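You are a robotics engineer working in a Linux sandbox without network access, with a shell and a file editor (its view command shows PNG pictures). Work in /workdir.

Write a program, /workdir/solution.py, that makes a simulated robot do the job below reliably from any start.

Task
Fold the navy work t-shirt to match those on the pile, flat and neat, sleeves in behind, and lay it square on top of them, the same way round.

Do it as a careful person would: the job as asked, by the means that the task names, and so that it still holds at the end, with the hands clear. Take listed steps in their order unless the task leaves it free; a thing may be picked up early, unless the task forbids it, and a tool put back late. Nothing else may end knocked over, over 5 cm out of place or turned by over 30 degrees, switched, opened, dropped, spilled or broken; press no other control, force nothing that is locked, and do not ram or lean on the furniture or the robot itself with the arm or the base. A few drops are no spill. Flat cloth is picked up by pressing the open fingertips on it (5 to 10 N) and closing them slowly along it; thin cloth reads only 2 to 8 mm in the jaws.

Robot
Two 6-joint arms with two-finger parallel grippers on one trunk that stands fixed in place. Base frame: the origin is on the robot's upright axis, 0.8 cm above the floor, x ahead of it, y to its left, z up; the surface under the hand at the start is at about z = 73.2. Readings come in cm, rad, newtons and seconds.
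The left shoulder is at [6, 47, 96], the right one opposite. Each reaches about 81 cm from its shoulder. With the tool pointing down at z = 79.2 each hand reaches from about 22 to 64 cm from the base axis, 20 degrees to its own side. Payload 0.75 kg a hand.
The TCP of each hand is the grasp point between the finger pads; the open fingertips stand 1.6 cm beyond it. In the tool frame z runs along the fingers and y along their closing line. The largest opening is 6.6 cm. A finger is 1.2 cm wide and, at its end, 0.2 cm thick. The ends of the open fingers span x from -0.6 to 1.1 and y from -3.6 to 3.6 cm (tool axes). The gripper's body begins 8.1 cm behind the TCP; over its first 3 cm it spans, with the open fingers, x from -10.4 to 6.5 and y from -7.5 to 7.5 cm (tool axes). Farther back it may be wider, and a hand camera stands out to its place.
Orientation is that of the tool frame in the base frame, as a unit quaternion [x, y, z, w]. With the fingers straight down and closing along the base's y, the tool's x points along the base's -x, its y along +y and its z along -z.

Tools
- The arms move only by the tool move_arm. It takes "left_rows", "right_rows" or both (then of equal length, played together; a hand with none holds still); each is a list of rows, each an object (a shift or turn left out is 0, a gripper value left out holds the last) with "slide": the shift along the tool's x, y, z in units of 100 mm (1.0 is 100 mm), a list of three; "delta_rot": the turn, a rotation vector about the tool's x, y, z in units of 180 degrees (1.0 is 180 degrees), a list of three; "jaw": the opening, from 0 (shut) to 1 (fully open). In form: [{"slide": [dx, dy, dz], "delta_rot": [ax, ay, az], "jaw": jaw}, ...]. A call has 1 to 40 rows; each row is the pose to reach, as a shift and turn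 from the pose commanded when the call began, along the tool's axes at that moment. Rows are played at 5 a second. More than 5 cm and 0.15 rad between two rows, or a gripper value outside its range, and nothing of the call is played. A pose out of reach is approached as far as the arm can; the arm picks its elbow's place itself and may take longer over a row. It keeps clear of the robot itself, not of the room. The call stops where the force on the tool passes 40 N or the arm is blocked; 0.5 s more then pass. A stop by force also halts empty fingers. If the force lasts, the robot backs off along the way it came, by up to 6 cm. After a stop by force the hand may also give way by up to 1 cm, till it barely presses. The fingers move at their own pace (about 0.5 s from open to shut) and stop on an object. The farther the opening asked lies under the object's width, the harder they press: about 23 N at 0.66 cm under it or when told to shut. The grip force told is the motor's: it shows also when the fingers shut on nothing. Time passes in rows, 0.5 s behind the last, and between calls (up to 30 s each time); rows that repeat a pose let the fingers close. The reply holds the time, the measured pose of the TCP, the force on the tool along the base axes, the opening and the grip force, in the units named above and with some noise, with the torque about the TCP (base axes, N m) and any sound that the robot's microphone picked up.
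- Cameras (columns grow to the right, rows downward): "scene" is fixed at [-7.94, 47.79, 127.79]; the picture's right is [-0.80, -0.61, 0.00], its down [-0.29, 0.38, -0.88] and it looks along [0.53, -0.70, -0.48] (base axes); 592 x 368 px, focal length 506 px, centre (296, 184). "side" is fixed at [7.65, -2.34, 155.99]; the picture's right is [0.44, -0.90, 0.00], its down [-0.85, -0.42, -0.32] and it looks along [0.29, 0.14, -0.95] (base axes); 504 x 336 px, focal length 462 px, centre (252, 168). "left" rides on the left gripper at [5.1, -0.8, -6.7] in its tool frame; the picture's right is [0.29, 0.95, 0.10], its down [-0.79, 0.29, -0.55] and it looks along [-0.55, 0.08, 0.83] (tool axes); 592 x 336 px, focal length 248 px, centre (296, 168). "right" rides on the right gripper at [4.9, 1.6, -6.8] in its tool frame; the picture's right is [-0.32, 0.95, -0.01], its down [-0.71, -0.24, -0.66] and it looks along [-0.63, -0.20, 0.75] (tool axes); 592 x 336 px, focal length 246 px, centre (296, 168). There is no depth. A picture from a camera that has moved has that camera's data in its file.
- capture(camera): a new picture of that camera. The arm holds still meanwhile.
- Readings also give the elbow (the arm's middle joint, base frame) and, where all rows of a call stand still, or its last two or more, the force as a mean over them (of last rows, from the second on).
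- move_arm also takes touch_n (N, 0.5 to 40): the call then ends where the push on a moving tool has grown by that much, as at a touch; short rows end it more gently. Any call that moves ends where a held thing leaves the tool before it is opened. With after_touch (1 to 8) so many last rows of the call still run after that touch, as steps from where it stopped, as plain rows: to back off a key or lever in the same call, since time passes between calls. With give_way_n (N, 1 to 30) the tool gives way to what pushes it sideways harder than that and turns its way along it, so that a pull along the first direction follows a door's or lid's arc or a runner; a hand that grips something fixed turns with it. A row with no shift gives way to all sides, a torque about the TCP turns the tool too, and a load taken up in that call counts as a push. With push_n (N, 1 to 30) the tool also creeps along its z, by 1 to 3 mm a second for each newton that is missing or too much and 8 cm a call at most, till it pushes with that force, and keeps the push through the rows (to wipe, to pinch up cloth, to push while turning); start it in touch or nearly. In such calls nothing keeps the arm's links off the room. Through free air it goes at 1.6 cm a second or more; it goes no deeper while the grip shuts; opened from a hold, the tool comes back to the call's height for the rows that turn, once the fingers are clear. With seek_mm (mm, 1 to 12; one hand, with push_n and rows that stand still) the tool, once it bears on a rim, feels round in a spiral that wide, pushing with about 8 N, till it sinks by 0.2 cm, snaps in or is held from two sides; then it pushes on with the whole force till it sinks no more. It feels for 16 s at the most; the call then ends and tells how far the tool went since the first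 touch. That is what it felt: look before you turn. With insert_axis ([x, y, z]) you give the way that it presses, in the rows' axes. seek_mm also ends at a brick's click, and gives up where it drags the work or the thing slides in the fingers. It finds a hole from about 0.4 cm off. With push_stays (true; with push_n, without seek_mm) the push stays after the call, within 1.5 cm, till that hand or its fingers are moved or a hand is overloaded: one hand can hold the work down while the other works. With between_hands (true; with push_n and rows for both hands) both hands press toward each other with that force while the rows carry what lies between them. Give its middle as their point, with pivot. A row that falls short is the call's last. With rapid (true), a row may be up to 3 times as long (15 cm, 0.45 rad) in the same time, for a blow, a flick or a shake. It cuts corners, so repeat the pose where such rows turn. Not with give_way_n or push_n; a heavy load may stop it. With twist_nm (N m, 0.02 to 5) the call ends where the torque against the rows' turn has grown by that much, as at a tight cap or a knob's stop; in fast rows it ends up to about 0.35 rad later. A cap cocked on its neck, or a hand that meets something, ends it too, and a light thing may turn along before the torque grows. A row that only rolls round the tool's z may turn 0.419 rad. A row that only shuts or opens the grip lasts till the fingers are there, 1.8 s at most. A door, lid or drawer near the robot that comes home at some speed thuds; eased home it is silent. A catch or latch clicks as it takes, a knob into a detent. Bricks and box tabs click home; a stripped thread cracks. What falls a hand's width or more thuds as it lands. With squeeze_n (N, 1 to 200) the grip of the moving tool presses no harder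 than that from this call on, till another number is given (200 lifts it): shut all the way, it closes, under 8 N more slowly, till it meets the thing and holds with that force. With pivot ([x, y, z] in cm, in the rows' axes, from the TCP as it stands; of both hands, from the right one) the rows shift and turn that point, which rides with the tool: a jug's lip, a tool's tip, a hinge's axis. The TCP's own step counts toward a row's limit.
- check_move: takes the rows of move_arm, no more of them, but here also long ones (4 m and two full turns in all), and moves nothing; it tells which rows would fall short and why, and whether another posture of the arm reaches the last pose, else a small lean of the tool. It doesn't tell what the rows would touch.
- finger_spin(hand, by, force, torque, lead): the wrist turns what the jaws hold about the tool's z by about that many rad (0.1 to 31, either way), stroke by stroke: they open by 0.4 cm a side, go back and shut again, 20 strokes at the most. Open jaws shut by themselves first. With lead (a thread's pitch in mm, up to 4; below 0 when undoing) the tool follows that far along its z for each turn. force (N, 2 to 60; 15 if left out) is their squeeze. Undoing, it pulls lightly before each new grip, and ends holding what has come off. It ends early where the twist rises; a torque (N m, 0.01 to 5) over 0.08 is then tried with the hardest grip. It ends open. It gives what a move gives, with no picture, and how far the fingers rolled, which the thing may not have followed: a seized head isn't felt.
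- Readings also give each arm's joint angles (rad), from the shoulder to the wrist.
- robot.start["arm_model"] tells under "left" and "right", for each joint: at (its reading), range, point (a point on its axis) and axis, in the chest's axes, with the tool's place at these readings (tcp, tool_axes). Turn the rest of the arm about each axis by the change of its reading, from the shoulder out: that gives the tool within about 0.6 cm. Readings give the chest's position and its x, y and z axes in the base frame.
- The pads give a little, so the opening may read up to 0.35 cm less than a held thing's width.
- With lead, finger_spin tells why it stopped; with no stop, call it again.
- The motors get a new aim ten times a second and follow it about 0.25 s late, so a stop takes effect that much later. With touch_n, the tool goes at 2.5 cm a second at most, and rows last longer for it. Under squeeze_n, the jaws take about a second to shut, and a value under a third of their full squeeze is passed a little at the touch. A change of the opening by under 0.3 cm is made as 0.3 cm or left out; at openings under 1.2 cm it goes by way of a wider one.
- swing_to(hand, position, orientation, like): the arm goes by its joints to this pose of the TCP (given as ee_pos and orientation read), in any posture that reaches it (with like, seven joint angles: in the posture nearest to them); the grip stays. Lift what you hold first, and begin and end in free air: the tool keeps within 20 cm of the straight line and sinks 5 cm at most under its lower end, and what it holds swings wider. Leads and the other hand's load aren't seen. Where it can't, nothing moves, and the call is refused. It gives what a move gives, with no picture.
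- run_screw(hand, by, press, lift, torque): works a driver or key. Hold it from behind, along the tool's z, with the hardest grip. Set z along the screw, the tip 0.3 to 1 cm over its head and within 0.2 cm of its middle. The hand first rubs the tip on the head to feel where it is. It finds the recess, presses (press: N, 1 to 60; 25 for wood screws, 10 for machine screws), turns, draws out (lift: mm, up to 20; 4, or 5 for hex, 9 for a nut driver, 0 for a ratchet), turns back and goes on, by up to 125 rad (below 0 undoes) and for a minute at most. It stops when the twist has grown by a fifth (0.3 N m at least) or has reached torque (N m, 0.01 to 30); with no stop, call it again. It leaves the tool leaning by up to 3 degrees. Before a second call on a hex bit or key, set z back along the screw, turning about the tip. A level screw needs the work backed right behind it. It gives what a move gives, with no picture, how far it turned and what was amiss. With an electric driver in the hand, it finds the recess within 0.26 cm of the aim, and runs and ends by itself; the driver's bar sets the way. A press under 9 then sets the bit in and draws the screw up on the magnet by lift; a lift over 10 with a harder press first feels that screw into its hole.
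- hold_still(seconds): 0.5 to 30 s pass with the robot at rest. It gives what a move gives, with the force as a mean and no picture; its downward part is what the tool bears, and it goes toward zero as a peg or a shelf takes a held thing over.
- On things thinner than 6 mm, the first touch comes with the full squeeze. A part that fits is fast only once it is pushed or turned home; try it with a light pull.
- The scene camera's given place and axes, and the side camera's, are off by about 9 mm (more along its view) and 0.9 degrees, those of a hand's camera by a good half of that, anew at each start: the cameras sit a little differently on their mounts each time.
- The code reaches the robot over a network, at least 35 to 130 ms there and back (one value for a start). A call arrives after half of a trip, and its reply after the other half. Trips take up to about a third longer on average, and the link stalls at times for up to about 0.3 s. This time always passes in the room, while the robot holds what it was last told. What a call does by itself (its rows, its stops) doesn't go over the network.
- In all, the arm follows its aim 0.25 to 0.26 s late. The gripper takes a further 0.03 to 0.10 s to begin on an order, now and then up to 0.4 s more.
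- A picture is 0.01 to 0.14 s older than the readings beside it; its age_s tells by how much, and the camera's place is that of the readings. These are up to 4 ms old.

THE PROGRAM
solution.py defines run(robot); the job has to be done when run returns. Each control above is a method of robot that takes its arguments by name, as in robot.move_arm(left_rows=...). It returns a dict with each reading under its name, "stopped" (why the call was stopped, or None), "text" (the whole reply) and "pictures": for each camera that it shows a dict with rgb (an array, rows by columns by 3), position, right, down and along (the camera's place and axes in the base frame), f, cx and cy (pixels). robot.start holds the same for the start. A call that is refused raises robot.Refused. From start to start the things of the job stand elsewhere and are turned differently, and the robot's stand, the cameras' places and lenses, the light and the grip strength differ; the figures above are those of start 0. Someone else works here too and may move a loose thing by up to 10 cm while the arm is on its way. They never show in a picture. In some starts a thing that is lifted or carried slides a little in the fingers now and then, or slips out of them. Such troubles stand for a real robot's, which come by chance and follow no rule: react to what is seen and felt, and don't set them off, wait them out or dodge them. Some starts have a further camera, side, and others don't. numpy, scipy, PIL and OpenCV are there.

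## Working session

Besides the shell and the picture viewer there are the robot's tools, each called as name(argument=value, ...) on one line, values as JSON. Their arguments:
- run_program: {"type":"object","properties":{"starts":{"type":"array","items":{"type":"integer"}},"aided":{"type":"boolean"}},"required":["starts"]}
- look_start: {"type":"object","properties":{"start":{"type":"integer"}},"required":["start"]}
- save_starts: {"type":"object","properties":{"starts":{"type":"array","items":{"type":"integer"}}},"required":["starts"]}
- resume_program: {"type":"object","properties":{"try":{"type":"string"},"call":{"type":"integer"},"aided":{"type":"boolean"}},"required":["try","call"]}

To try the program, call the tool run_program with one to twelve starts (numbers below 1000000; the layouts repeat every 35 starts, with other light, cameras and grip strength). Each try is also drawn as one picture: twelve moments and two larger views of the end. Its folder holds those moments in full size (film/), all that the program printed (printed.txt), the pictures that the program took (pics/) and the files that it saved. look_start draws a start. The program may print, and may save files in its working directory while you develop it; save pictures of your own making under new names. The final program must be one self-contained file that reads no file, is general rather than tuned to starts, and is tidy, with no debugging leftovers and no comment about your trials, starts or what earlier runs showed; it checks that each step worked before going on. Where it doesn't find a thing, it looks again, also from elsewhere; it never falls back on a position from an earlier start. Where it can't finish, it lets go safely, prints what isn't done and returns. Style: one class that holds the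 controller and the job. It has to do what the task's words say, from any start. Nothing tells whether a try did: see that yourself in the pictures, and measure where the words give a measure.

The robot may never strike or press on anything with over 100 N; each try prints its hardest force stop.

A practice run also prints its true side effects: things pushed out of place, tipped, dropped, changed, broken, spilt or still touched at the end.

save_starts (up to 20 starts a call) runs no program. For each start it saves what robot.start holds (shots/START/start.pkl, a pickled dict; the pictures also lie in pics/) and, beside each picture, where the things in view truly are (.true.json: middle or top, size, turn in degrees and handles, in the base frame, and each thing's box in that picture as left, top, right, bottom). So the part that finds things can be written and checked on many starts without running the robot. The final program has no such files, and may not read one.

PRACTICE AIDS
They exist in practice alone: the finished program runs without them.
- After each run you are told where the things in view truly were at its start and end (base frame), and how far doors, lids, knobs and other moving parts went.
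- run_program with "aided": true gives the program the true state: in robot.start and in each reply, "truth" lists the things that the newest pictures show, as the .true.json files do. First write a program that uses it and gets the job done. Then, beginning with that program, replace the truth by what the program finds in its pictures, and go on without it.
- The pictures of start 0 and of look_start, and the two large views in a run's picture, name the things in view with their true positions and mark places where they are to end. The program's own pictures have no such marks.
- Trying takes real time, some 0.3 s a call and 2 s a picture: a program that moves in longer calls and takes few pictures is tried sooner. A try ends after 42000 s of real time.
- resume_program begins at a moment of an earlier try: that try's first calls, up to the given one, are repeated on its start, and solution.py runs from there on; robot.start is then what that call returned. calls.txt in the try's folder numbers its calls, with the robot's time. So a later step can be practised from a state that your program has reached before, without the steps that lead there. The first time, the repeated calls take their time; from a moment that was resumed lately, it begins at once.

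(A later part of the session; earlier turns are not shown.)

```bash
cd /workdir && ls src tools && wc -l src/*.py && cat src/var.json | head -c 3000
```

```text
src:
1_head.py
2_motion.py
3_vision.py
4_find.py
5_job.py
9_debug.py
var.json

tools:
ba.py
ba2.py
build.sh
cm.py
crop.py
dbg.py
drag.py
ed.py
edges.py
geo.py
last.sh
lg.sh
mock.py
mont.py
off.py
pk.py
raw.py
res.py
tv.py
v.py
zoom.py
  146 src/1_head.py
  169 src/2_motion.py
  139 src/3_vision.py
  132 src/4_find.py
  214 src/5_job.py
   94 src/9_debug.py
  894 total
{"all": {"sweep": 1.5}, "21": {"taut2": 1, "high": 1, "flat": 0, "d": 32, "sin": 4.5}, "2": {"taut2": 1, "high": 1, "flat": 1, "d": 32.5, "sin": 3.9}, "7": {"taut2": 1.6, "high": 2, "flat": 0, "d": 32, "sin": 4.5}, "23": {"taut2": 1.6, "high": 2, "flat": 1, "d": 32.5, "sin": 3.9}, "26": {"taut2": 1, "high": 1, "flat": 0, "d": 32.5, "sin": 3.9}, "0": {"taut2": 1, "high": 1, "flat": 1, "d": 32, "sin": 4.5}, "4": {"taut2": 1.6, "high": 2, "flat": 0, "d": 32.5, "sin": 3.9}, "6": {"taut2": 1.6, "high": 2, "flat": 1, "d": 32, "sin": 4.5}, "8": {"taut2": 1, "high": 1, "flat": 0, "d": 32, "sin": 4.5}, "11": {"taut2": 1, "high": 1, "flat": 1, "d": 32.5, "sin": 3.9}, "12": {"taut2": 1.6, "high": 2, "flat": 0, "d": 32, "sin": 4.5}, "13": {"taut2": 1.6, "high": 2, "flat": 1, "d": 32.5, "sin": 3.9}}
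```

```bash
cd /workdir && cat src/1_head.py src/2_motion.py
```

```text
"""Folds a crumpled t-shirt like those on the pile and lays it square on top of them.

Lengths are in cm and headings in degrees, in the base frame; heights count from the table top.
"""
import itertools

import cv2
import numpy as np
from scipy import ndimage
from scipy.optimize import least_squares
from scipy.spatial.transform import Rotation

# The robot: arm lengths, the beam that carries the arms, and points round a gripper (tool axes, from the finger tips).
HANDS = ('left', 'right')
SIDE = {'left': 1, 'right': -1}
SHOULDER = {'left': np.array([6., 47., 96.]), 'right': np.array([6., -47., 96.])}
UPPER, FORE, WRIST, TIP, ELBOW_OFFSET, REACH = 30.59, 30.0, 19.98, 1.6, 0.197, 59.2
BEAM_X, BEAM_Z = 18.2, 87.2
HULL = np.array([*itertools.product((-10.4, -2, 6.5), (-7.5, 0, 7.5), (-9.7, -12.7)),
                 *itertools.product((-4, 4), (-4, 4), (-17, -21.6))])
UP = np.array([0., 0., 1.])

# Likely size of the errors that calibration finds. Arm: joint zeros, joint give, camera mount. Fixed camera: its pose.
ARM_DOUBT = np.r_[np.radians([.5, .5, .7, 2.5, 1.5, 3, .4, .4, 1.5, 1, .4, .4, .4]), .3, .3, .3]
FIXED_DOUBT = np.diag([.01, .01, .01, .8, .8, .8])
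ERRORS = {'left': slice(0, 16), 'right': slice(16, 32), 'scene': slice(32, 38), 'side': slice(38, 44)}

# The chart, a view of the table from straight above: its columns run along x, its rows along y.
CELL, ORIGIN, CHART = 0.2, np.array([6., -80.]), (440, 750)

# The shirt, lying flat.
HEM, LENGTH, COLLAR = 46.5, 69., 14.

# The pile: its pose while the shirt is folded onto it, and the radius of its friction when it is pulled or pushed.
DOCK, PULL_RADIUS, PUSH_RADIUS = (np.array([48., -22.]), -55.), 17.3, 13.2


class Setback(Exception):
    """A step has not worked."""


def unit(v):
    return np.asarray(v, float) / max(np.linalg.norm(v), 1e-9)


def heading(angle):
    return np.array([np.cos(np.radians(angle)), np.sin(np.radians(angle))])


def bearing(v):
    return np.degrees(np.arctan2(v[1], v[0]))


def wrap(angle):
    return (angle + 180) % 360 - 180


def offset(point, angle, ahead, left=0.):
    """The place so far ahead and to the left of point, for someone who faces along angle."""
    return np.asarray(point[:2], float) + ahead * heading(angle) + left * heading(angle + 90)


def arc(start, end, share):
    """The pose at that share of the steady shift and turn from one pose, a (place, heading), to another."""
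    shift, turn = end[0] - start[0], end[1] - start[1]
    chord = share * np.sinc(share * turn / 360) / np.sinc(turn / 360) * np.linalg.norm(shift)
    return offset(start[0], bearing(shift) + (share - 1) * turn / 2, chord), start[1] + share * turn


def local(points, place, angle):
    """How far points lie ahead and to the left of a place, for someone who faces along angle."""
    return (np.asarray(points) - place) @ np.array([heading(angle), heading(angle + 90)]).T


def disk(radius):
    size = 2 * int(round(radius / CELL)) + 1
    return cv2.getStructuringElement(cv2.MORPH_ELLIPSE, (size, size))


def places(mask):
    """Where the set cells of a chart lie."""
    return ORIGIN + CELL * np.argwhere(mask)[:, ::-1]


def sample(chart, points):
    """What a chart holds at these places."""
    cells = np.clip(np.rint((np.asarray(points) - ORIGIN) / CELL).astype(int), 0, np.array(CHART) - 1)
    return chart[cells[..., 1], cells[..., 0]]


def attitude(yaw, lean=0., toward=0.):
    """Tool axes: fingers down, turned by yaw, then leaned with the tips toward a bearing."""
    lean, toward = np.radians(lean), np.radians(toward)
    tilt = np.stack([lean * np.sin(toward), -lean * np.cos(toward), 0 * lean * toward], -1)
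    turn = Rotation.from_rotvec(tilt) * Rotation.from_euler('z', yaw, degrees=True)
    return turn.as_matrix() @ np.diag([-1., 1., -1.])


def arm_shape(hand, tip, along):
    """For tools that point along these ways: wrist from the shoulder, upper arm's angle from upright, forearm's way."""
    wrist = tip - (WRIST + TIP) * along - SHOULDER[hand]
    span, out = np.linalg.norm(wrist, axis=1), np.hypot(wrist[:, 0], wrist[:, 1])
    bend = np.arccos(np.clip((span ** 2 - UPPER ** 2 - FORE ** 2) / (2 * UPPER * FORE), -1, 1))
    upper = np.arctan2(out, wrist[:, 2]) - np.arctan2(FORE * np.sin(bend), UPPER + FORE * np.cos(bend))
    return wrist, upper, np.c_[(np.sin(upper + bend) / out)[:, None] * wrist[:, :2], np.cos(upper + bend)]


def strain(hand, tip, axes, floor):
    """How far each attitude is from being usable with the finger tips at tip; 0 where it is."""
    wrist, upper, fore = arm_shape(hand, tip, axes[:, :, 2])
    pitch = np.arccos(np.clip((fore * axes[:, :, 2]).sum(1), -1, 1))
    hull = tip + np.einsum('nij,kj->nki', axes, HULL)
    beam = np.minimum(BEAM_X - hull[..., 0], BEAM_Z - hull[..., 2]).max(1)
    over = [np.linalg.norm(wrist, axis=1) - REACH, 20 * (upper - ELBOW_OFFSET - 1.17), 10 * (pitch - 2.08), beam,
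            floor + 2.0 - hull[..., 2].min(1)]
    return np.maximum(over, 0).sum(0)


def posture(hand, tip, yaw, floor, level=False, tilt=0.):
    """The least leaning attitude that reaches tip, and its strain. level keeps both fingers equally high."""
    if level:
        lean = np.arange(-40., 48.)
        toward, cost = np.full(len(lean), float(yaw)), abs(lean)
    else:
        lean, side = (g.ravel() for g in np.meshgrid(np.arange(0., 110., 2.), np.arange(-180., 180., 15.)))
        toward = bearing(tip - SHOULDER[hand]) + side
        cost = np.linalg.norm((lean * heading(toward)).T - tilt * heading(yaw), axis=1) * (1 + abs(side) / 300)
    axes = attitude(yaw, lean, toward)
    bad = strain(hand, tip, axes, floor)
    best = np.argmin(1e4 * bad + cost)
    return axes[best], bad[best]


def levers(hand, tip, axes, point):
    """How each of an arm's errors turns (rows 0 to 2) and shifts (rows 3 to 5) a point that rides on its tool."""
    (wrist,), _, (fore,) = arm_shape(hand, tip, axes[None, :, 2])
    across = unit(np.cross(UP, wrist))
    pitch = np.cross(fore, axes[:, 2])
    pitch = unit(pitch * np.sign(pitch @ across) + 0.05 * across)
    hinges = np.array([UP, across, across, fore, pitch, axes[:, 2]])
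    pivots = SHOULDER[hand] + np.array([0 * UP, 0 * UP, wrist - FORE * fore, wrist, wrist, wrist])
    joints = np.hstack([hinges, np.cross(hinges, point - pivots)]).T
    load = np.cross(hinges, tip - pivots)[:, 2] / [1, 50, 40, 10, 10, 1]
    return np.hstack([joints, (joints * load)[:, 1:5], np.kron(np.eye(2), axes)]) * ARM_DOUBT


class ShirtFolder:
    """The controller and the job."""

    def __init__(self, robot):
        self.robot = robot
        self.state = dict(robot.start)
        self.errors = np.zeros(ERRORS['side'].stop)
        self.sent = {h: self.reading(h) for h in HANDS}
        self.aim = dict(self.sent)
        self.yaw, self.tilt = dict.fromkeys(HANDS, 0.), dict.fromkeys(HANDS, 0.)
        self.table = 74.
        self.edge = self.size = self.print = self.height = self.home = self.pile = self.heap = None

    # ---------------------------------------------------------------- moving

    def reading(self, hand):
        """The finger tips and the tool's axes as the motors tell them."""
        axes = Rotation.from_quat(self.state[hand + '_orientation']).as_matrix()
        return np.array(self.state[hand + '_ee_pos']) + TIP * axes[:, 2], axes

    def amend(self, hand, pose, sign):
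        """Turns a pose as read into the true one (sign 1), or a true one into what to ask for (sign -1)."""
        tip, axes = pose
        change = sign * levers(hand, tip, axes, tip)[:, :10] @ self.errors[ERRORS[hand]][:10]
        return tip + change[3:], Rotation.from_rotvec(change[:3]).as_matrix() @ axes

    def tip(self, hand):
        return self.amend(hand, self.reading(hand), 1)[0]

    def lag(self, hand):
        return self.aim[hand][0] - self.tip(hand)

    def holds(self, hand):
        return 0.08 < self.state[hand + '_gripper_width'] < 2

    def easy_yaw(self, hand, place, yaw):
        """The yaw nearest to the given one with which both fingers reach down to a place."""
        return min(yaw + np.arange(-60., 61., 3.),
                   key=lambda a: 1e3 * posture(hand, np.r_[place, self.table - 0.5], a, self.table, True)[1] + abs(a - yaw))

    def swing(self, hand, tip, axes, yaw):
        """Takes an empty hand through free air to a pose."""
        pose = self.amend(hand, (np.array(tip, float), axes), -1)
        self.state.update(self.robot.swing_to(hand=hand, position=(pose[0] - TIP * pose[1][:, 2]).tolist(),
                                              orientation=Rotation.from_matrix(pose[1]).as_quat().tolist()))
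        self.sent[hand], self.aim[hand], self.yaw[hand] = pose, (np.array(tip, float), axes), yaw
        self.arrived([hand])

    def arrived(self, hands):
        """Raises a setback if the last move has ended early."""
        self.rep('move', hands)  #D
        why = self.state['stopped'] or next((k for k in self.state if 'out of reach' in k), None)
        if why:
            self.state = {k: v for k, v in self.state.items() if 'out of reach' not in k}
            for hand in hands:
                self.sent[hand] = self.reading(hand)
                self.aim[hand] = self.amend(hand, self.sent[hand], 1)
            raise Setback(f'a move ended early ({why})')

    def glide(self, goals, step=4.5, jaw=None, hold=0, **options):
        """Moves along straight lines, step a row. goals: for each hand equally many (finger tips, tool axes)."""
        paths = {h: [self.sent[h]] for h in goals}
        for poses in zip(*goals.values()):
            ends = {h: self.amend(h, pose, -1) for h, pose in zip(goals, poses)}
            moves = {h: (tip - paths[h][-1][0], Rotation.from_matrix(axes @ paths[h][-1][1].T).as_rotvec())
                     for h, (tip, axes) in ends.items()}
            count = 1 + int(max(max(np.linalg.norm(shift) / step, np.linalg.norm(turn) / 0.14) - 0.02
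                                for shift, turn in moves.values()))
            for h, (shift, turn) in moves.items():
                tip, axes = paths[h][-1]
                paths[h] += [(tip + t * shift, Rotation.from_rotvec(t * turn).as_matrix() @ axes)
                             for t in np.arange(1, count + 1) / count]
        paths = {h: path[1:] + path[-1:] * hold for h, path in paths.items()}
        self.aim.update({h: poses[-1] for h, poses in goals.items()})
        grip = {} if jaw is None else {'jaw': float(jaw)}
        for first in range(0, max(map(len, paths.values())), 40):
            rows = {}
            for h, path in paths.items():
                (tip0, axes0), part = self.sent[h], path[first:first + 40]
                rows[h + '_rows'] = [
                    {'slide': (axes0.T @ (tip - tip0 - TIP * (axes - axes0)[:, 2]) / 10).tolist(),
                     'delta_rot': (Rotation.from_matrix(axes0.T @ axes).as_rotvec() / np.pi).tolist(), **grip}
                    for tip, axes in part]
            self.state.update(self.robot.move_arm(**rows, **options))
            self.sent.update({h: path[:first + 40][-1] for h, path in paths.items()})
            self.arrived(list(goals))

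    def go(self, ways, step=4.5, **options):
        """ways: for each hand equally many (x, y, height[, yaw]). The tools lean only as far as they must."""
        at = {h: np.r_[self.aim[h][0], self.yaw[h], self.tilt[h]] for h in ways}
        goals = {h: [] for h in ways}
        for points in zip(*ways.values()):
            ends = {h: np.r_[p, (at[h][3], 0)[len(p) - 3:]] + [0, 0, self.table, 0, 0] for h, p in zip(ways, points)}
            count = 1 + int(max(max(np.linalg.norm((ends[h] - at[h])[:3]) / (2 * step), abs(ends[h] - at[h])[3] / 45)
                                for h in ways))
            for h, t in itertools.product(ways, np.arange(1, count + 1) / count):
                *tip, yaw, tilt = at[h] + t * (ends[h] - at[h])
                goals[h].append((np.array(tip), posture(h, np.array(tip), yaw, self.table, tilt=tilt)[0]))
                if (b := strain(h, np.array(tip), goals[h][-1][1][None], self.table)[0]) > 0: log('  !! strain', h, np.array(tip), b)  #D
            at = ends
        for h in ways:
            self.yaw[h], self.tilt[h] = at[h][3:]
        self.glide(goals, step, **options)

    def carry(self, ways, **options):
        """Moves the hands that hold the shirt, and checks that they still do."""
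        self.go(ways, **options)
        if not all(map(self.holds, ways)):
            raise Setback('the shirt has slipped out of the fingers')

    def press(self, spots, height=0., jaw=0., level=True, force=5.):
        """Sets the finger tips down on what lies at about that height. spots: for each hand (place, yaw)."""
        poses, ways = {}, {}
        for h, (place, yaw) in spots.items():
            tip = np.r_[place, self.table + height]
            axes, bad = posture(h, tip, yaw, self.table + height, level)
            if bad > 0.8:
                raise Setback(f'the {h} hand cannot reach {np.round(place)}')
            tip += UP * max(-1.1 * axes[2, 0], 0.6 * axes[2, 0])
            above = tip + 3 * UP - 8 * axes[:, 2]
            poses[h], self.yaw[h] = (tip, axes), yaw
            ways[h] = [(above, posture(h, above, yaw, self.table, level)[0]), (tip + 2 * UP, axes)]
        self.glide(ways, jaw=jaw)
        free = {h: self.state[h + '_force'][2] for h in spots}
        poses = {h: (tip + self.lag(h) * [0.7, 0.7, 0], axes) for h, (tip, axes) in poses.items()}
        self.glide({h: [(tip + d * UP, axes) for d in (1.6, 0.9, 0.15)] for h, (tip, axes) in poses.items()})
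        for _ in range(10):
            lack = {h: force + free[h] - self.state[h + '_force'][2] for h in spots}
            deeper = {h: [(self.aim[h][0] - UP * (0.25 + min(f, 6) / 15), self.aim[h][1])]
                      for h, f in lack.items() if f > 0}
            if not deeper:
                return
            try:
                self.glide(deeper)
            except Setback:
                if 'force' not in (self.state['stopped'] or ''):
                    raise
        raise Setback('the finger tips have met nothing')

    def pinch(self, spots, opening=1., enough=0.12, height=0.):
        """Pinches up flat cloth, till the fingers hold enough of it. spots: for each hand (place, yaw)."""
        for more in (0, 1, 2):
            self.press(spots, height, jaw=min(1, opening + 0.2 * more), force=5 + 2 * more)
            down = {h: self.aim[h] for h in spots}
            self.glide({h: [(tip + d * UP, axes) for d in (0, 0, 1, 3)] for h, (tip, axes) in down.items()},
                       jaw=0, squeeze_n=60)
            log('PINCH', self.stage, more, {h: self.state[h + '_gripper_width'] for h in spots})  #D
            spots = {h: spots[h] for h in spots if self.state[h + '_gripper_width'] < (enough if more < 2 else 0.08)}
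            if not spots:
                return
            self.glide({h: [(down[h][0] + 1.5 * UP, down[h][1])] for h in spots}, jaw=opening)
        raise Setback('a pinch has caught no cloth')

    def let_go(self, ways, opening=0.45):
        """Opens the hands and lifts them off. ways: for each hand the level shift with which it leaves."""
        goals = {}
        for h, way in ways.items():
            tip, axes = self.aim[h]
            goals[h] = [(tip, axes), (tip + np.r_[0.5 * way, 0.6], axes)]
            goals[h] += [(p, posture(h, p, self.yaw[h], self.table)[0]) for p in tip + [(*way, 2.5), (*way, 8)]]
        self.glide(goals, jaw=opening)

    def feel(self, place, height):
        """The z of the surface at a place, by touch."""
        self.press({'right': (place, 0.)}, height + 0.6, jaw=0.2, level=False)
        z = self.tip('right')[2]
        self.go({'right': [(*place, 14)]})
        return z
```

```bash
cd /workdir && cat src/5_job.py src/9_debug.py tools/build.sh
```

```text
    # ---------------------------------------------------------------- the job

    def survey(self):
        """Looks over the table from many sides, calibrates on that, and measures table and pile."""
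        self.mark('survey')  #D
        views = []
        for hand in HANDS:
            self.swing(hand, (30, 45 * SIDE[hand], 113.4), attitude(0.), 0.)
            views.append(self.shoot(hand))
        fixed = [self.shoot(camera) for camera in ('scene', 'side') if camera in self.robot.start['pictures']]
        for hand in HANDS:
            for x, y, z, yaw, lean in ((35, 35, 116.4, -45., 0.), (42, 30, 114.4, -90., 0.), (42, 20, 104.4, -90., 15.),
                                       (34, 12, 104.4, 0., 15.), (39.5, 8, 93.5, 0., 20.), (41.5, 40, 108.4, 0., 15.)):
                yaw *= SIDE[hand]
                self.swing(hand, (x, y * SIDE[hand], z), attitude(yaw, lean, yaw + 180), yaw)
                views.append(self.shoot(hand))
        if not self.calibrate(views + fixed):
            raise Setback('the pictures do not fit together')
        self.edge = self.find_edge(views)
        if not self.measure_pile(views[1:2] + views[-6:]):
            raise Setback('the pile is not in sight')
        cloth, bare, _ = self.chart(views)
        self.home, self.heap = self.pile, places(self.beside_pile(cloth)).mean(0)
        free = places(cv2.erode(np.uint8(bare), disk(3.5)))
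        spot = free[np.linalg.norm(free - (36, -22), axis=1).argmin()]
        top = self.feel(offset(self.pile[0], self.pile[1], -8), 4)
        self.table = self.feel(spot, 0)
        self.height = top - self.table
        log('table', self.table, 'height', self.height, 'edge', self.edge.c, 'heap', self.heap); self.truth()  #D
        return views

    def find_pile(self, middle, angle, height=2.5):
        """Looks where the pile is, starting from where it should be."""
        views = []
        for ahead in (-7, 3):
            views += self.look({'right': offset(middle, angle, ahead, -2)}, 44)
            *pose, fit = self.match_pile(views, middle, angle, height)
            log('pile', pose[0], '%.1f fit %.2f' % (pose[1], fit)); self.truth(0)  #D
            if fit > 0.55:
                self.pile = tuple(pose)
                return views
        raise Setback('the pile is not in sight')

    def off_dock(self, pose):
        """How far the pile is from where both hands reach it; up to 1 is near enough."""
        shift = offset(*pose, -self.size[0] / 2) - offset(*DOCK, -self.size[0] / 2)
        return np.hypot(np.linalg.norm(shift) / 4, (pose[1] - DOCK[1]) / 17)

    def pull(self, grip):
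        """For a pull at a point of the pile's top toward the dock: its cost, its ends and the pose that it gives."""
        start, end = offset(*self.pile, *grip), offset(*DOCK, *grip)
        skew, arm = wrap(self.pile[1] + bearing(grip) - bearing(end - start)), np.linalg.norm(grip)
        fade = np.exp(-np.linalg.norm(end - start) * arm / (arm ** 2 + PULL_RADIUS ** 2))
        angle = self.pile[1] - skew + 2 * np.degrees(np.arctan(fade * np.tan(np.radians(skew) / 2)))
        pose = offset(end, angle, *-grip), angle
        bad = sum(posture('right', np.r_[p, self.table + self.height], 0., self.table + self.height)[1] for p in (start, end))
        return self.off_dock(pose) + max(abs(skew) - 125, 0) / 5 + 10 * bad, start, end, pose

    def fetch_pile(self, pin):
        """Pulls the pile to where both hands reach it, while the left hand keeps the shirt in its place."""
        self.mark('fetch')  #D
        self.go({'right': [(36, -22, 28)]})
        self.press({'left': (pin, 20.)}, level=False)
        grips = [g * (self.size / 2 - 3.5) for g in itertools.product(np.linspace(-1, 1, 5), repeat=2) if 1 in np.abs(g)]
        for _ in range(7):
            _, start, end, pose = min(map(self.pull, grips), key=lambda plan: plan[0])
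            log('stroke', self.pile, pose, start, end)  #D
            self.press({'right': (start, 0.)}, self.height, jaw=0.2, level=False)
            end = end + unit(end - start)
            self.go({'right': [(*end, self.aim['right'][0][2] - self.table)]}, step=3)
            self.go({'right': [(*end, 14)]})
            self.find_pile(*pose)
            if self.off_dock(self.pile) < 1:
                self.go({'left': [(*pin, 12)]})
                return
        raise Setback('the pile does not slide to its place')

    def push(self, start, end):
        """The way (x, y, yaw) of finger tips that push the pile along an arc between two poses, and its cost."""
        shift, turn = end[0] - start[0], end[1] - start[1]
        way = wrap(bearing(shift) - start[1] - turn / 2)
        lever = PUSH_RADIUS ** 2 * np.radians(turn) * np.sinc(turn / 360) / (np.linalg.norm(shift) + 0.01)
        face = np.clip(90 * round(way / 90), -90, 90)
        back, half = self.size[::-1 if face else 1] / 2
        ahead, left = heading(way - face)
        aside = -(lever + back * left) / max(ahead, 0.1)
        grip = offset((0, 0), face, -back, np.clip(aside, 4.5 - half, half - 4.5))
        poses = [arc(start, end, t) for t in np.linspace(0, 1, 7)]
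        path = np.array([(*offset(*pose, *grip), pose[1] + face) for pose in poses])
        out = path[:, :2] - SHOULDER['right'][:2]
        faults = [abs(aside) - half + 3.5, (abs(way - face) - 22) / 3, np.linalg.norm(out, axis=1).max() - 60,
                  27 - path[:, 0].min(), (abs(bearing(out.T) - path[:, 2]).max() - 160) / 3]
        return path, 20 + np.linalg.norm(np.diff(path[:, :2], axis=0), axis=1).sum() + 30 * np.maximum(faults, 0).sum()

    def return_pile(self):
        """Pushes the pile back to its place, stroke by stroke, looking after each where it has got to."""
        self.mark('return')  #D
        for _ in range(6):
            shift, turn = self.home[0] - self.pile[0], self.home[1] - self.pile[1]
            if np.linalg.norm(shift) < 2.5 and abs(turn) < 10:
                return
            plans = [(self.home, *self.push(self.pile, self.home))]
            for *aside, share in itertools.product(range(-12, 13, 2), range(-12, 13, 2), (0.2, 0.35, 0.5, 0.65, 0.8)):
                via = self.home[0] - shift / 2 + aside, self.home[1] - share * turn
                if via[0][1] > self.home[0][1] - 5 and via[0][0] > self.edge(via[0][1]) + 17:
                    path, cost = self.push(self.pile, via)
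                    plans.append((via, path, cost + self.push(via, self.home)[1]))
            end, path, cost = min(plans, key=lambda plan: plan[2])
            log('stroke', self.pile, end, 'cost %.0f' % cost, path[[0, -1]].ravel())  #D
            first, last = ((*offset(p, p[2], -5.5),) for p in path[[0, -1]])
            self.go({'right': [(*first, 18, path[0, 2]), (*first, 2), *((x, y, 2, yaw) for x, y, yaw in path),
                               (*last, 3), (*last, 18)]}, step=3, jaw=1)
            self.find_pile(*end, 5)
        raise Setback('the pile does not slide to its place')

    def over(self, place, height):
        """The point at that height over a place, or higher where the pile is in the way."""
        gap = max(abs(local(place, *self.pile)) - self.size / 2)
        return *place, max(height, (self.height + 2.5) * (gap < 5))

    def spread(self, views):
        """Lifts the shirt by the corners of its hem, and lays its lower half flat and face up, the hem farthest."""
        self.mark('spread')  #D
        close = self.look({h: self.heap + (-8, 14 * SIDE[h]) for h in HANDS})
        try:
            corners = self.hem_corners(close)
        except Setback:
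            corners = self.hem_corners(views + close)
        log('corners', corners); self.truth()  #D
        yaw = bearing(corners['left'] - corners['right']) - 90
        self.pinch({h: (offset(corners[h], yaw, max(0.6, 20.3 - corners[h][0]), -0.4 * SIDE[h]), yaw) for h in HANDS}, 0.6)
        drop, axis = np.array([max(25., self.edge(8) + 2), 8.]), -5.
        length = min(var('len', 47), 73.5 - drop[0])

        def both(points, twist):
            return {h: [(*self.over(offset(drop, axis, ahead, (HEM / 2 - 1) * SIDE[h]), z),
                         axis + twist * SIDE[h] * np.clip((70 - z) / 25, 0, 1)) for ahead, z in points] for h in HANDS}

        self.carry(both([(9, 35), (2, 70), (0, 72)], 0), hold=2)
        self.carry(both([(0, 59), (0, 43), (length - 4, 4), (length, 2)], 80), step=3.5)
        self.let_go({h: np.array([0.5, 0.5 * SIDE[h]]) for h in HANDS})
        return {h: offset(drop, axis, length, HEM / 2 * SIDE[h]) for h in HANDS}

    def fold_in_half(self, corners):
        """Lifts the shirt at the middle of each side, and lays it down with its lower half beneath."""
        self.mark('half')  #D
        views = self.look({h: corners[h] - (14, 2 * SIDE[h]) for h in HANDS})
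        self.spy(); self.truth()  #D
        ends = self.waist(views, corners)
        self.pinch({h: (ends[h], -90. * SIDE[h]) for h in HANDS}, var('op1', 0.7), 0.2)
        half, taut = np.linalg.norm(ends['left'] - ends['right']) / 2, var('taut1', 1.6)
        neck, axis = np.array([32., -3.]), 14.

        def both(points):
            return {h: [(*self.over(offset(neck, axis, ahead, (half + more) * SIDE[h]), z), axis - 90 * SIDE[h])
                        for ahead, more, z in points] for h in HANDS}

        self.carry(both([(6, 0, 18), (-3, taut, 40), (-5, taut, 42)]), hold=2)
        self.spy('scene')  #D
        self.carry(both([(-4.5, taut, 36.5), (4.5, taut, 28), (29, taut, 3.2), (33, taut, 2), (35, 0.4, 1.7)]), step=3.5)
        self.let_go({h: np.array([0.5, 0.5 * SIDE[h]]) for h in HANDS})
        return neck, axis

    def fold_sides(self, neck, axis):
        """Hangs the shirt from one fold line, and lays it on the pile, out and back, so that both sides end up beneath."""
        self.mark('sides')  #D
        corner = offset(neck, axis, 35.5, HEM / 2)
        views = self.look({'left': corner + (-8, -6), 'right': offset(neck, axis, 14, 1)})
        self.spy(); self.truth()  #D
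        shoulder, waist = self.shoulder(views, neck, axis), self.fold_end(views, corner)
        span = np.linalg.norm(waist - shoulder) + var('taut2', 1.)
        self.fetch_pile(shoulder + (0.5, -2))
        self.mark('sides')  #D
        waist = self.fold_end(self.look({'left': corner + (-8, -6), 'right': offset(neck, axis, 14, 1)}), corner)
        self.spy(); self.truth()  #D
        axis = bearing(waist - shoulder)
        log('span', span, np.linalg.norm(waist - shoulder), 'axis', axis)  #D
        self.go({'left': [(*waist - (4, 0), 16, axis - 180)]})
        self.pinch({'left': (waist, self.easy_yaw('left', waist, axis - 180)),
                    'right': (shoulder, self.easy_yaw('right', shoulder, axis))}, enough=0.47)
        end, out = offset(*self.pile, -1.6, var('near', 1.7) - self.size[1] / 2), self.pile[1] + 90
        start = (shoulder + waist) / 2
        stages = [(start + t * (end - start), axis + k * (out + 90 - axis), z)
                  for t, k, z in ((0.1, 0.15, 20), (0.4, 0.5, 46), (1, 1, 55 + self.height))]
        self.carry({h: [(*offset(middle, angle, SIDE[h] * (span + var('high', 1.) * z / 55) / 2), z, angle - 180 * (h == 'left'))
                        for middle, angle, z in stages] for h in HANDS}, hold=3)
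        self.spy('side', 'scene'); self.truth()  #D
        turn = {'left': self.size[1] + var('tl', 1.5), 'right': self.size[1] + var('tr', 0.7)}

        def both(points, lag):
            return {h: [(*offset(end, out, ahead + k * turn[h], SIDE[h] * (span + var('high', 1.) * (z + k * turn[h]) / 55) / 2 - k * var('skew', 1.2)) + lag * self.lag(h)[:2],
                         z + k * turn[h] + self.height) for k, ahead, z in points] for h in HANDS}

        back = [(1, -4, -5), (0, 6, 5.5)] if var('flat', 0) else [(1, -7, -0.5), (1, -12, -6), (0, 4, 5.5)]
        self.carry(both([(0, 4, 52), (1, 4, -5)] + back, 0), step=3.2)
        self.carry(both([(0, 0, var('rel', 3.3))], 1), step=2.5)
        self.spy('side', 'scene')  #D
        self.let_go({h: offset((0, 0), out, -var('sweep', 2), 0.7 * SIDE[h]) for h in HANDS})
        self.mark('check')  #D
        self.go({'left': [(30, 30, 30, 0)], 'right': [(*self.aim['right'][0][:2], 26, 30)]})
        self.match_pile(self.look({'right': offset(*self.pile, -7)}, 44) + self.look({'right': offset(*self.pile, 7)}, 44), *self.pile, 5); self.spy('side', 'scene'); self.truth()  #D

    def run(self):
        try:
            self.fold_sides(*self.fold_in_half(self.spread(self.survey())))
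            self.return_pile()
            self.spy('side', 'scene'); self.truth()  #D
        except (Setback, self.robot.Refused) as trouble:
            print(f'Not done: {trouble}')
            log('TROUBLE', trouble); self.spy('side', 'left', 'right')  #D


def run(robot):
    ShirtFolder(robot).run()


import os, pickle, time, traceback, json
np.set_printoptions(precision=2, suppress=True, linewidth=160)
LIVE = '/runs/' in os.getcwd() or 'mock' in os.getcwd()
LOG = open('log.txt', 'w') if LIVE else None
def log(*a): print(*a, file=LOG, flush=True)
START = int(os.getcwd().split('start')[-1].split('_')[0]) if 'start' in os.getcwd() else -1
_V = json.load(open('/workdir/src/var.json')) if os.path.exists('/workdir/src/var.json') else {}
VAR = {**_V.get('all', {}), **_V.get(str(START), {})}
def var(name, default): return VAR.get(name, default)


class Tap:
    def __init__(s, robot): s.r = robot; s.start = robot.start; s.Refused = robot.Refused; s.n = 0; s.things = {}; s.see(robot.start)
    def see(s, r):
        for t in sorted(r.get('truth') or [], key=lambda t: t.get('centre', [0, 0, 0])[2]): s.things[t['name'][:4]] = t
    def __getattr__(s, k):
        def f(**kw):
            r = getattr(s.r, k)(**kw); s.n += 1; s.see(r); return r
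        return f


class Debug(ShirtFolder):
    def __init__(s, robot):
        s.t0 = time.time(); s.views = []; s.nshow = 0; s.stage = ''; s.im = None; s.out = ''
        super().__init__(Tap(robot))
    def mark(s, name):
        s.stage = name; log(f'=== {name} t={s.state["time_s"]:.1f} real={time.time()-s.t0:.0f} #{s.robot.n}')
        if var('stop', '') == name: raise KeyboardInterrupt
    def rep(s, what, hands):
        o = f"[{time.time()-s.t0:5.0f} t={s.state['time_s']:.1f} #{s.robot.n}] {s.state['stopped'] or ''}"
        for h in hands:
            o += f" | {h[0]} {(s.tip(h)-s.table*UP).round(1)} e={(-s.lag(h)).round(1)} ln={np.degrees(np.arccos(min(1,-s.aim[h][1][2,2]))):.0f} F={np.round(s.state[h+'_force']).astype(int)} w={s.state[h+'_gripper_width']}"
        log(' '.join(o.split()))
    def trial(s, near, far):
        s.mark('trial')
        combos = list(itertools.product((0.3, 1.1, 2.2, 4.), (0.5, 1.), (4, 14), (0, 1)))
        order = np.concatenate([np.random.RandomState(k).permutation(32) for k in range(4)])
        axis = bearing(far - near)
        plan = [{'left': (far, -1, 0), 'right': (near, 1, 0)}, {'left': (far, -1, 25)}, {'left': (near, 1, 25)}, {'left': (far, -1, 9), 'right': (near, 1, -8)}, {'left': (near, 1, 14)}, {'left': (far, -1, 17)}]
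        for k, where in enumerate(plan):
            inset, opening, force, slow = combos[order[(var('trial', 0) - 1) * len(plan) + k]]
            spots = {h: (offset(p, axis, sg * inset, dy), axis) for h, (p, sg, dy) in where.items()}
            try:
                if 'right' not in spots: s.go({'right': [(33, -15, 16)]})
                s.press(spots, jaw=opening, force=force)
                pre = {h: (s.state[h + '_force'][2], s.tip(h)[2] - s.table, np.degrees(s.amend(h, s.reading(h), 1)[1][2, 1])) for h in spots}
                t0 = s.state['time_s']
                js = np.linspace(opening, 0, 2 + int(10 * opening * slow))[1:]
                s.state.update(s.robot.move_arm(**{h + '_rows': [{'slide': [0.002 * slow * (i % 2) * (i < len(js) - 1), 0, 0], 'jaw': float(j)} for i, j in enumerate(js)] for h in spots}, squeeze_n=200))
                s.rep('', list(spots))
                w0 = {h: s.state[h + '_gripper_width'] for h in spots}; t1 = s.state['time_s']
                low = {h: s.aim[h] for h in spots}
                s.glide({h: [(low[h][0] + 6 * UP, low[h][1])] for h in spots})
                for h in spots:
                    s.shoot(h); log('TRIAL', START, k, h, where[h][1], inset, opening, force, slow, 'F %.0f z %.1f roll %.1f' % pre[h], 'dt %.1f' % (t1 - t0), 'w', w0[h], s.state[h + '_gripper_width'], s.robot.n)
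                s.glide({h: [(low[h][0] + 1.0 * UP, low[h][1])] for h in spots})
                s.glide({h: [(low[h][0] + 1.0 * UP, low[h][1])] * 2 + [(low[h][0] + 8 * UP, low[h][1])] for h in spots}, jaw=0.5)
            except Setback as e: log('trial', e)
        s.spy(); raise KeyboardInterrupt
    def keep(s, view, cam):
        view.update(cam=cam, n=s.robot.n, stage=s.stage, things=dict(s.robot.things))
        os.makedirs('v', exist_ok=True)
        pickle.dump(dict(view={k: v for k, v in view.items() if k != 'rgb'}, me={k: v for k, v in vars(s).items() if k not in ('robot', 'state', 'views', 'im')}), open(f'v/{s.robot.n:03d}_{cam}.pkl', 'wb'))
    def spy(s, *cams):
        for c in cams or ('side',):
            if c in s.robot.start['pictures']: s.shoot(c)
    def truth(s, shirt=1):
        t = s.robot.things.get('navy', {}) if shirt else {}; p = s.robot.things.get('fold', {})
        log('truth', *[f'{k}={t[k]}'.replace(', ', ',') for k in t if k not in ('name', 'box')], 'pile', p.get('centre'), p.get('yaw', -90) + 90)
    def show(s, views, height, cloth, light):
        S = W = 0
        for v in views[-4:]:
            im = s.flatten(v, np.float32(v['rgb']), height); n, l = s.colours(v, height)
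            if l.sum() < 50: continue
            w = (n | l) / (1 + (((np.indices(n.shape)[::-1].transpose(1, 2, 0) * CELL + ORIGIN - v['position'][:2]) ** 2).sum(2) / 200)) ** 6 + 1e-9 * (im.sum(2) > 0)
            S = S + im / np.median(im[l][::9], 0) * w[..., None]; W = W + w
        im = np.uint8(255 * np.clip(1.5 * S / (W + 1e-20)[..., None], 0, 1))[..., ::-1].copy()
        im[cloth & ~ndimage.binary_erosion(cloth)] = (0, 200, 0)
        s.im = im; s.nshow += 1; s.dots([])
    def dots(s, pts, colour=(0, 0, 255), closed=False):
        P = [tuple(np.rint((np.asarray(p)[:2] - ORIGIN) / CELL).astype(int).tolist()) for p in pts]
        if closed: cv2.polylines(s.im, [np.array(P)], True, colour, 1)
        else:
            for p in P: cv2.circle(s.im, p, 2, colour, -1)
        cv2.imwrite(f'{s.out}c{s.nshow:02d}_{s.stage}.png', s.im.transpose(1, 0, 2)[::-1, ::-1])


def run(robot):
    job = Debug(robot); log('VAR', VAR)
    try: job.run()
    except KeyboardInterrupt: pass
    except Exception: log(traceback.format_exc()); raise
#!/bin/bash
# build.sh [final]
cd /workdir
if [ "$1" = final ]; then cat src/[1-8]_*.py | grep -v '#D$' > solution.py; else cat src/[1-9]_*.py > solution.py; fi
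cat src/[1-9]_*.py > /workdir/tools/dbg.py
python3 -m py_compile solution.py
```

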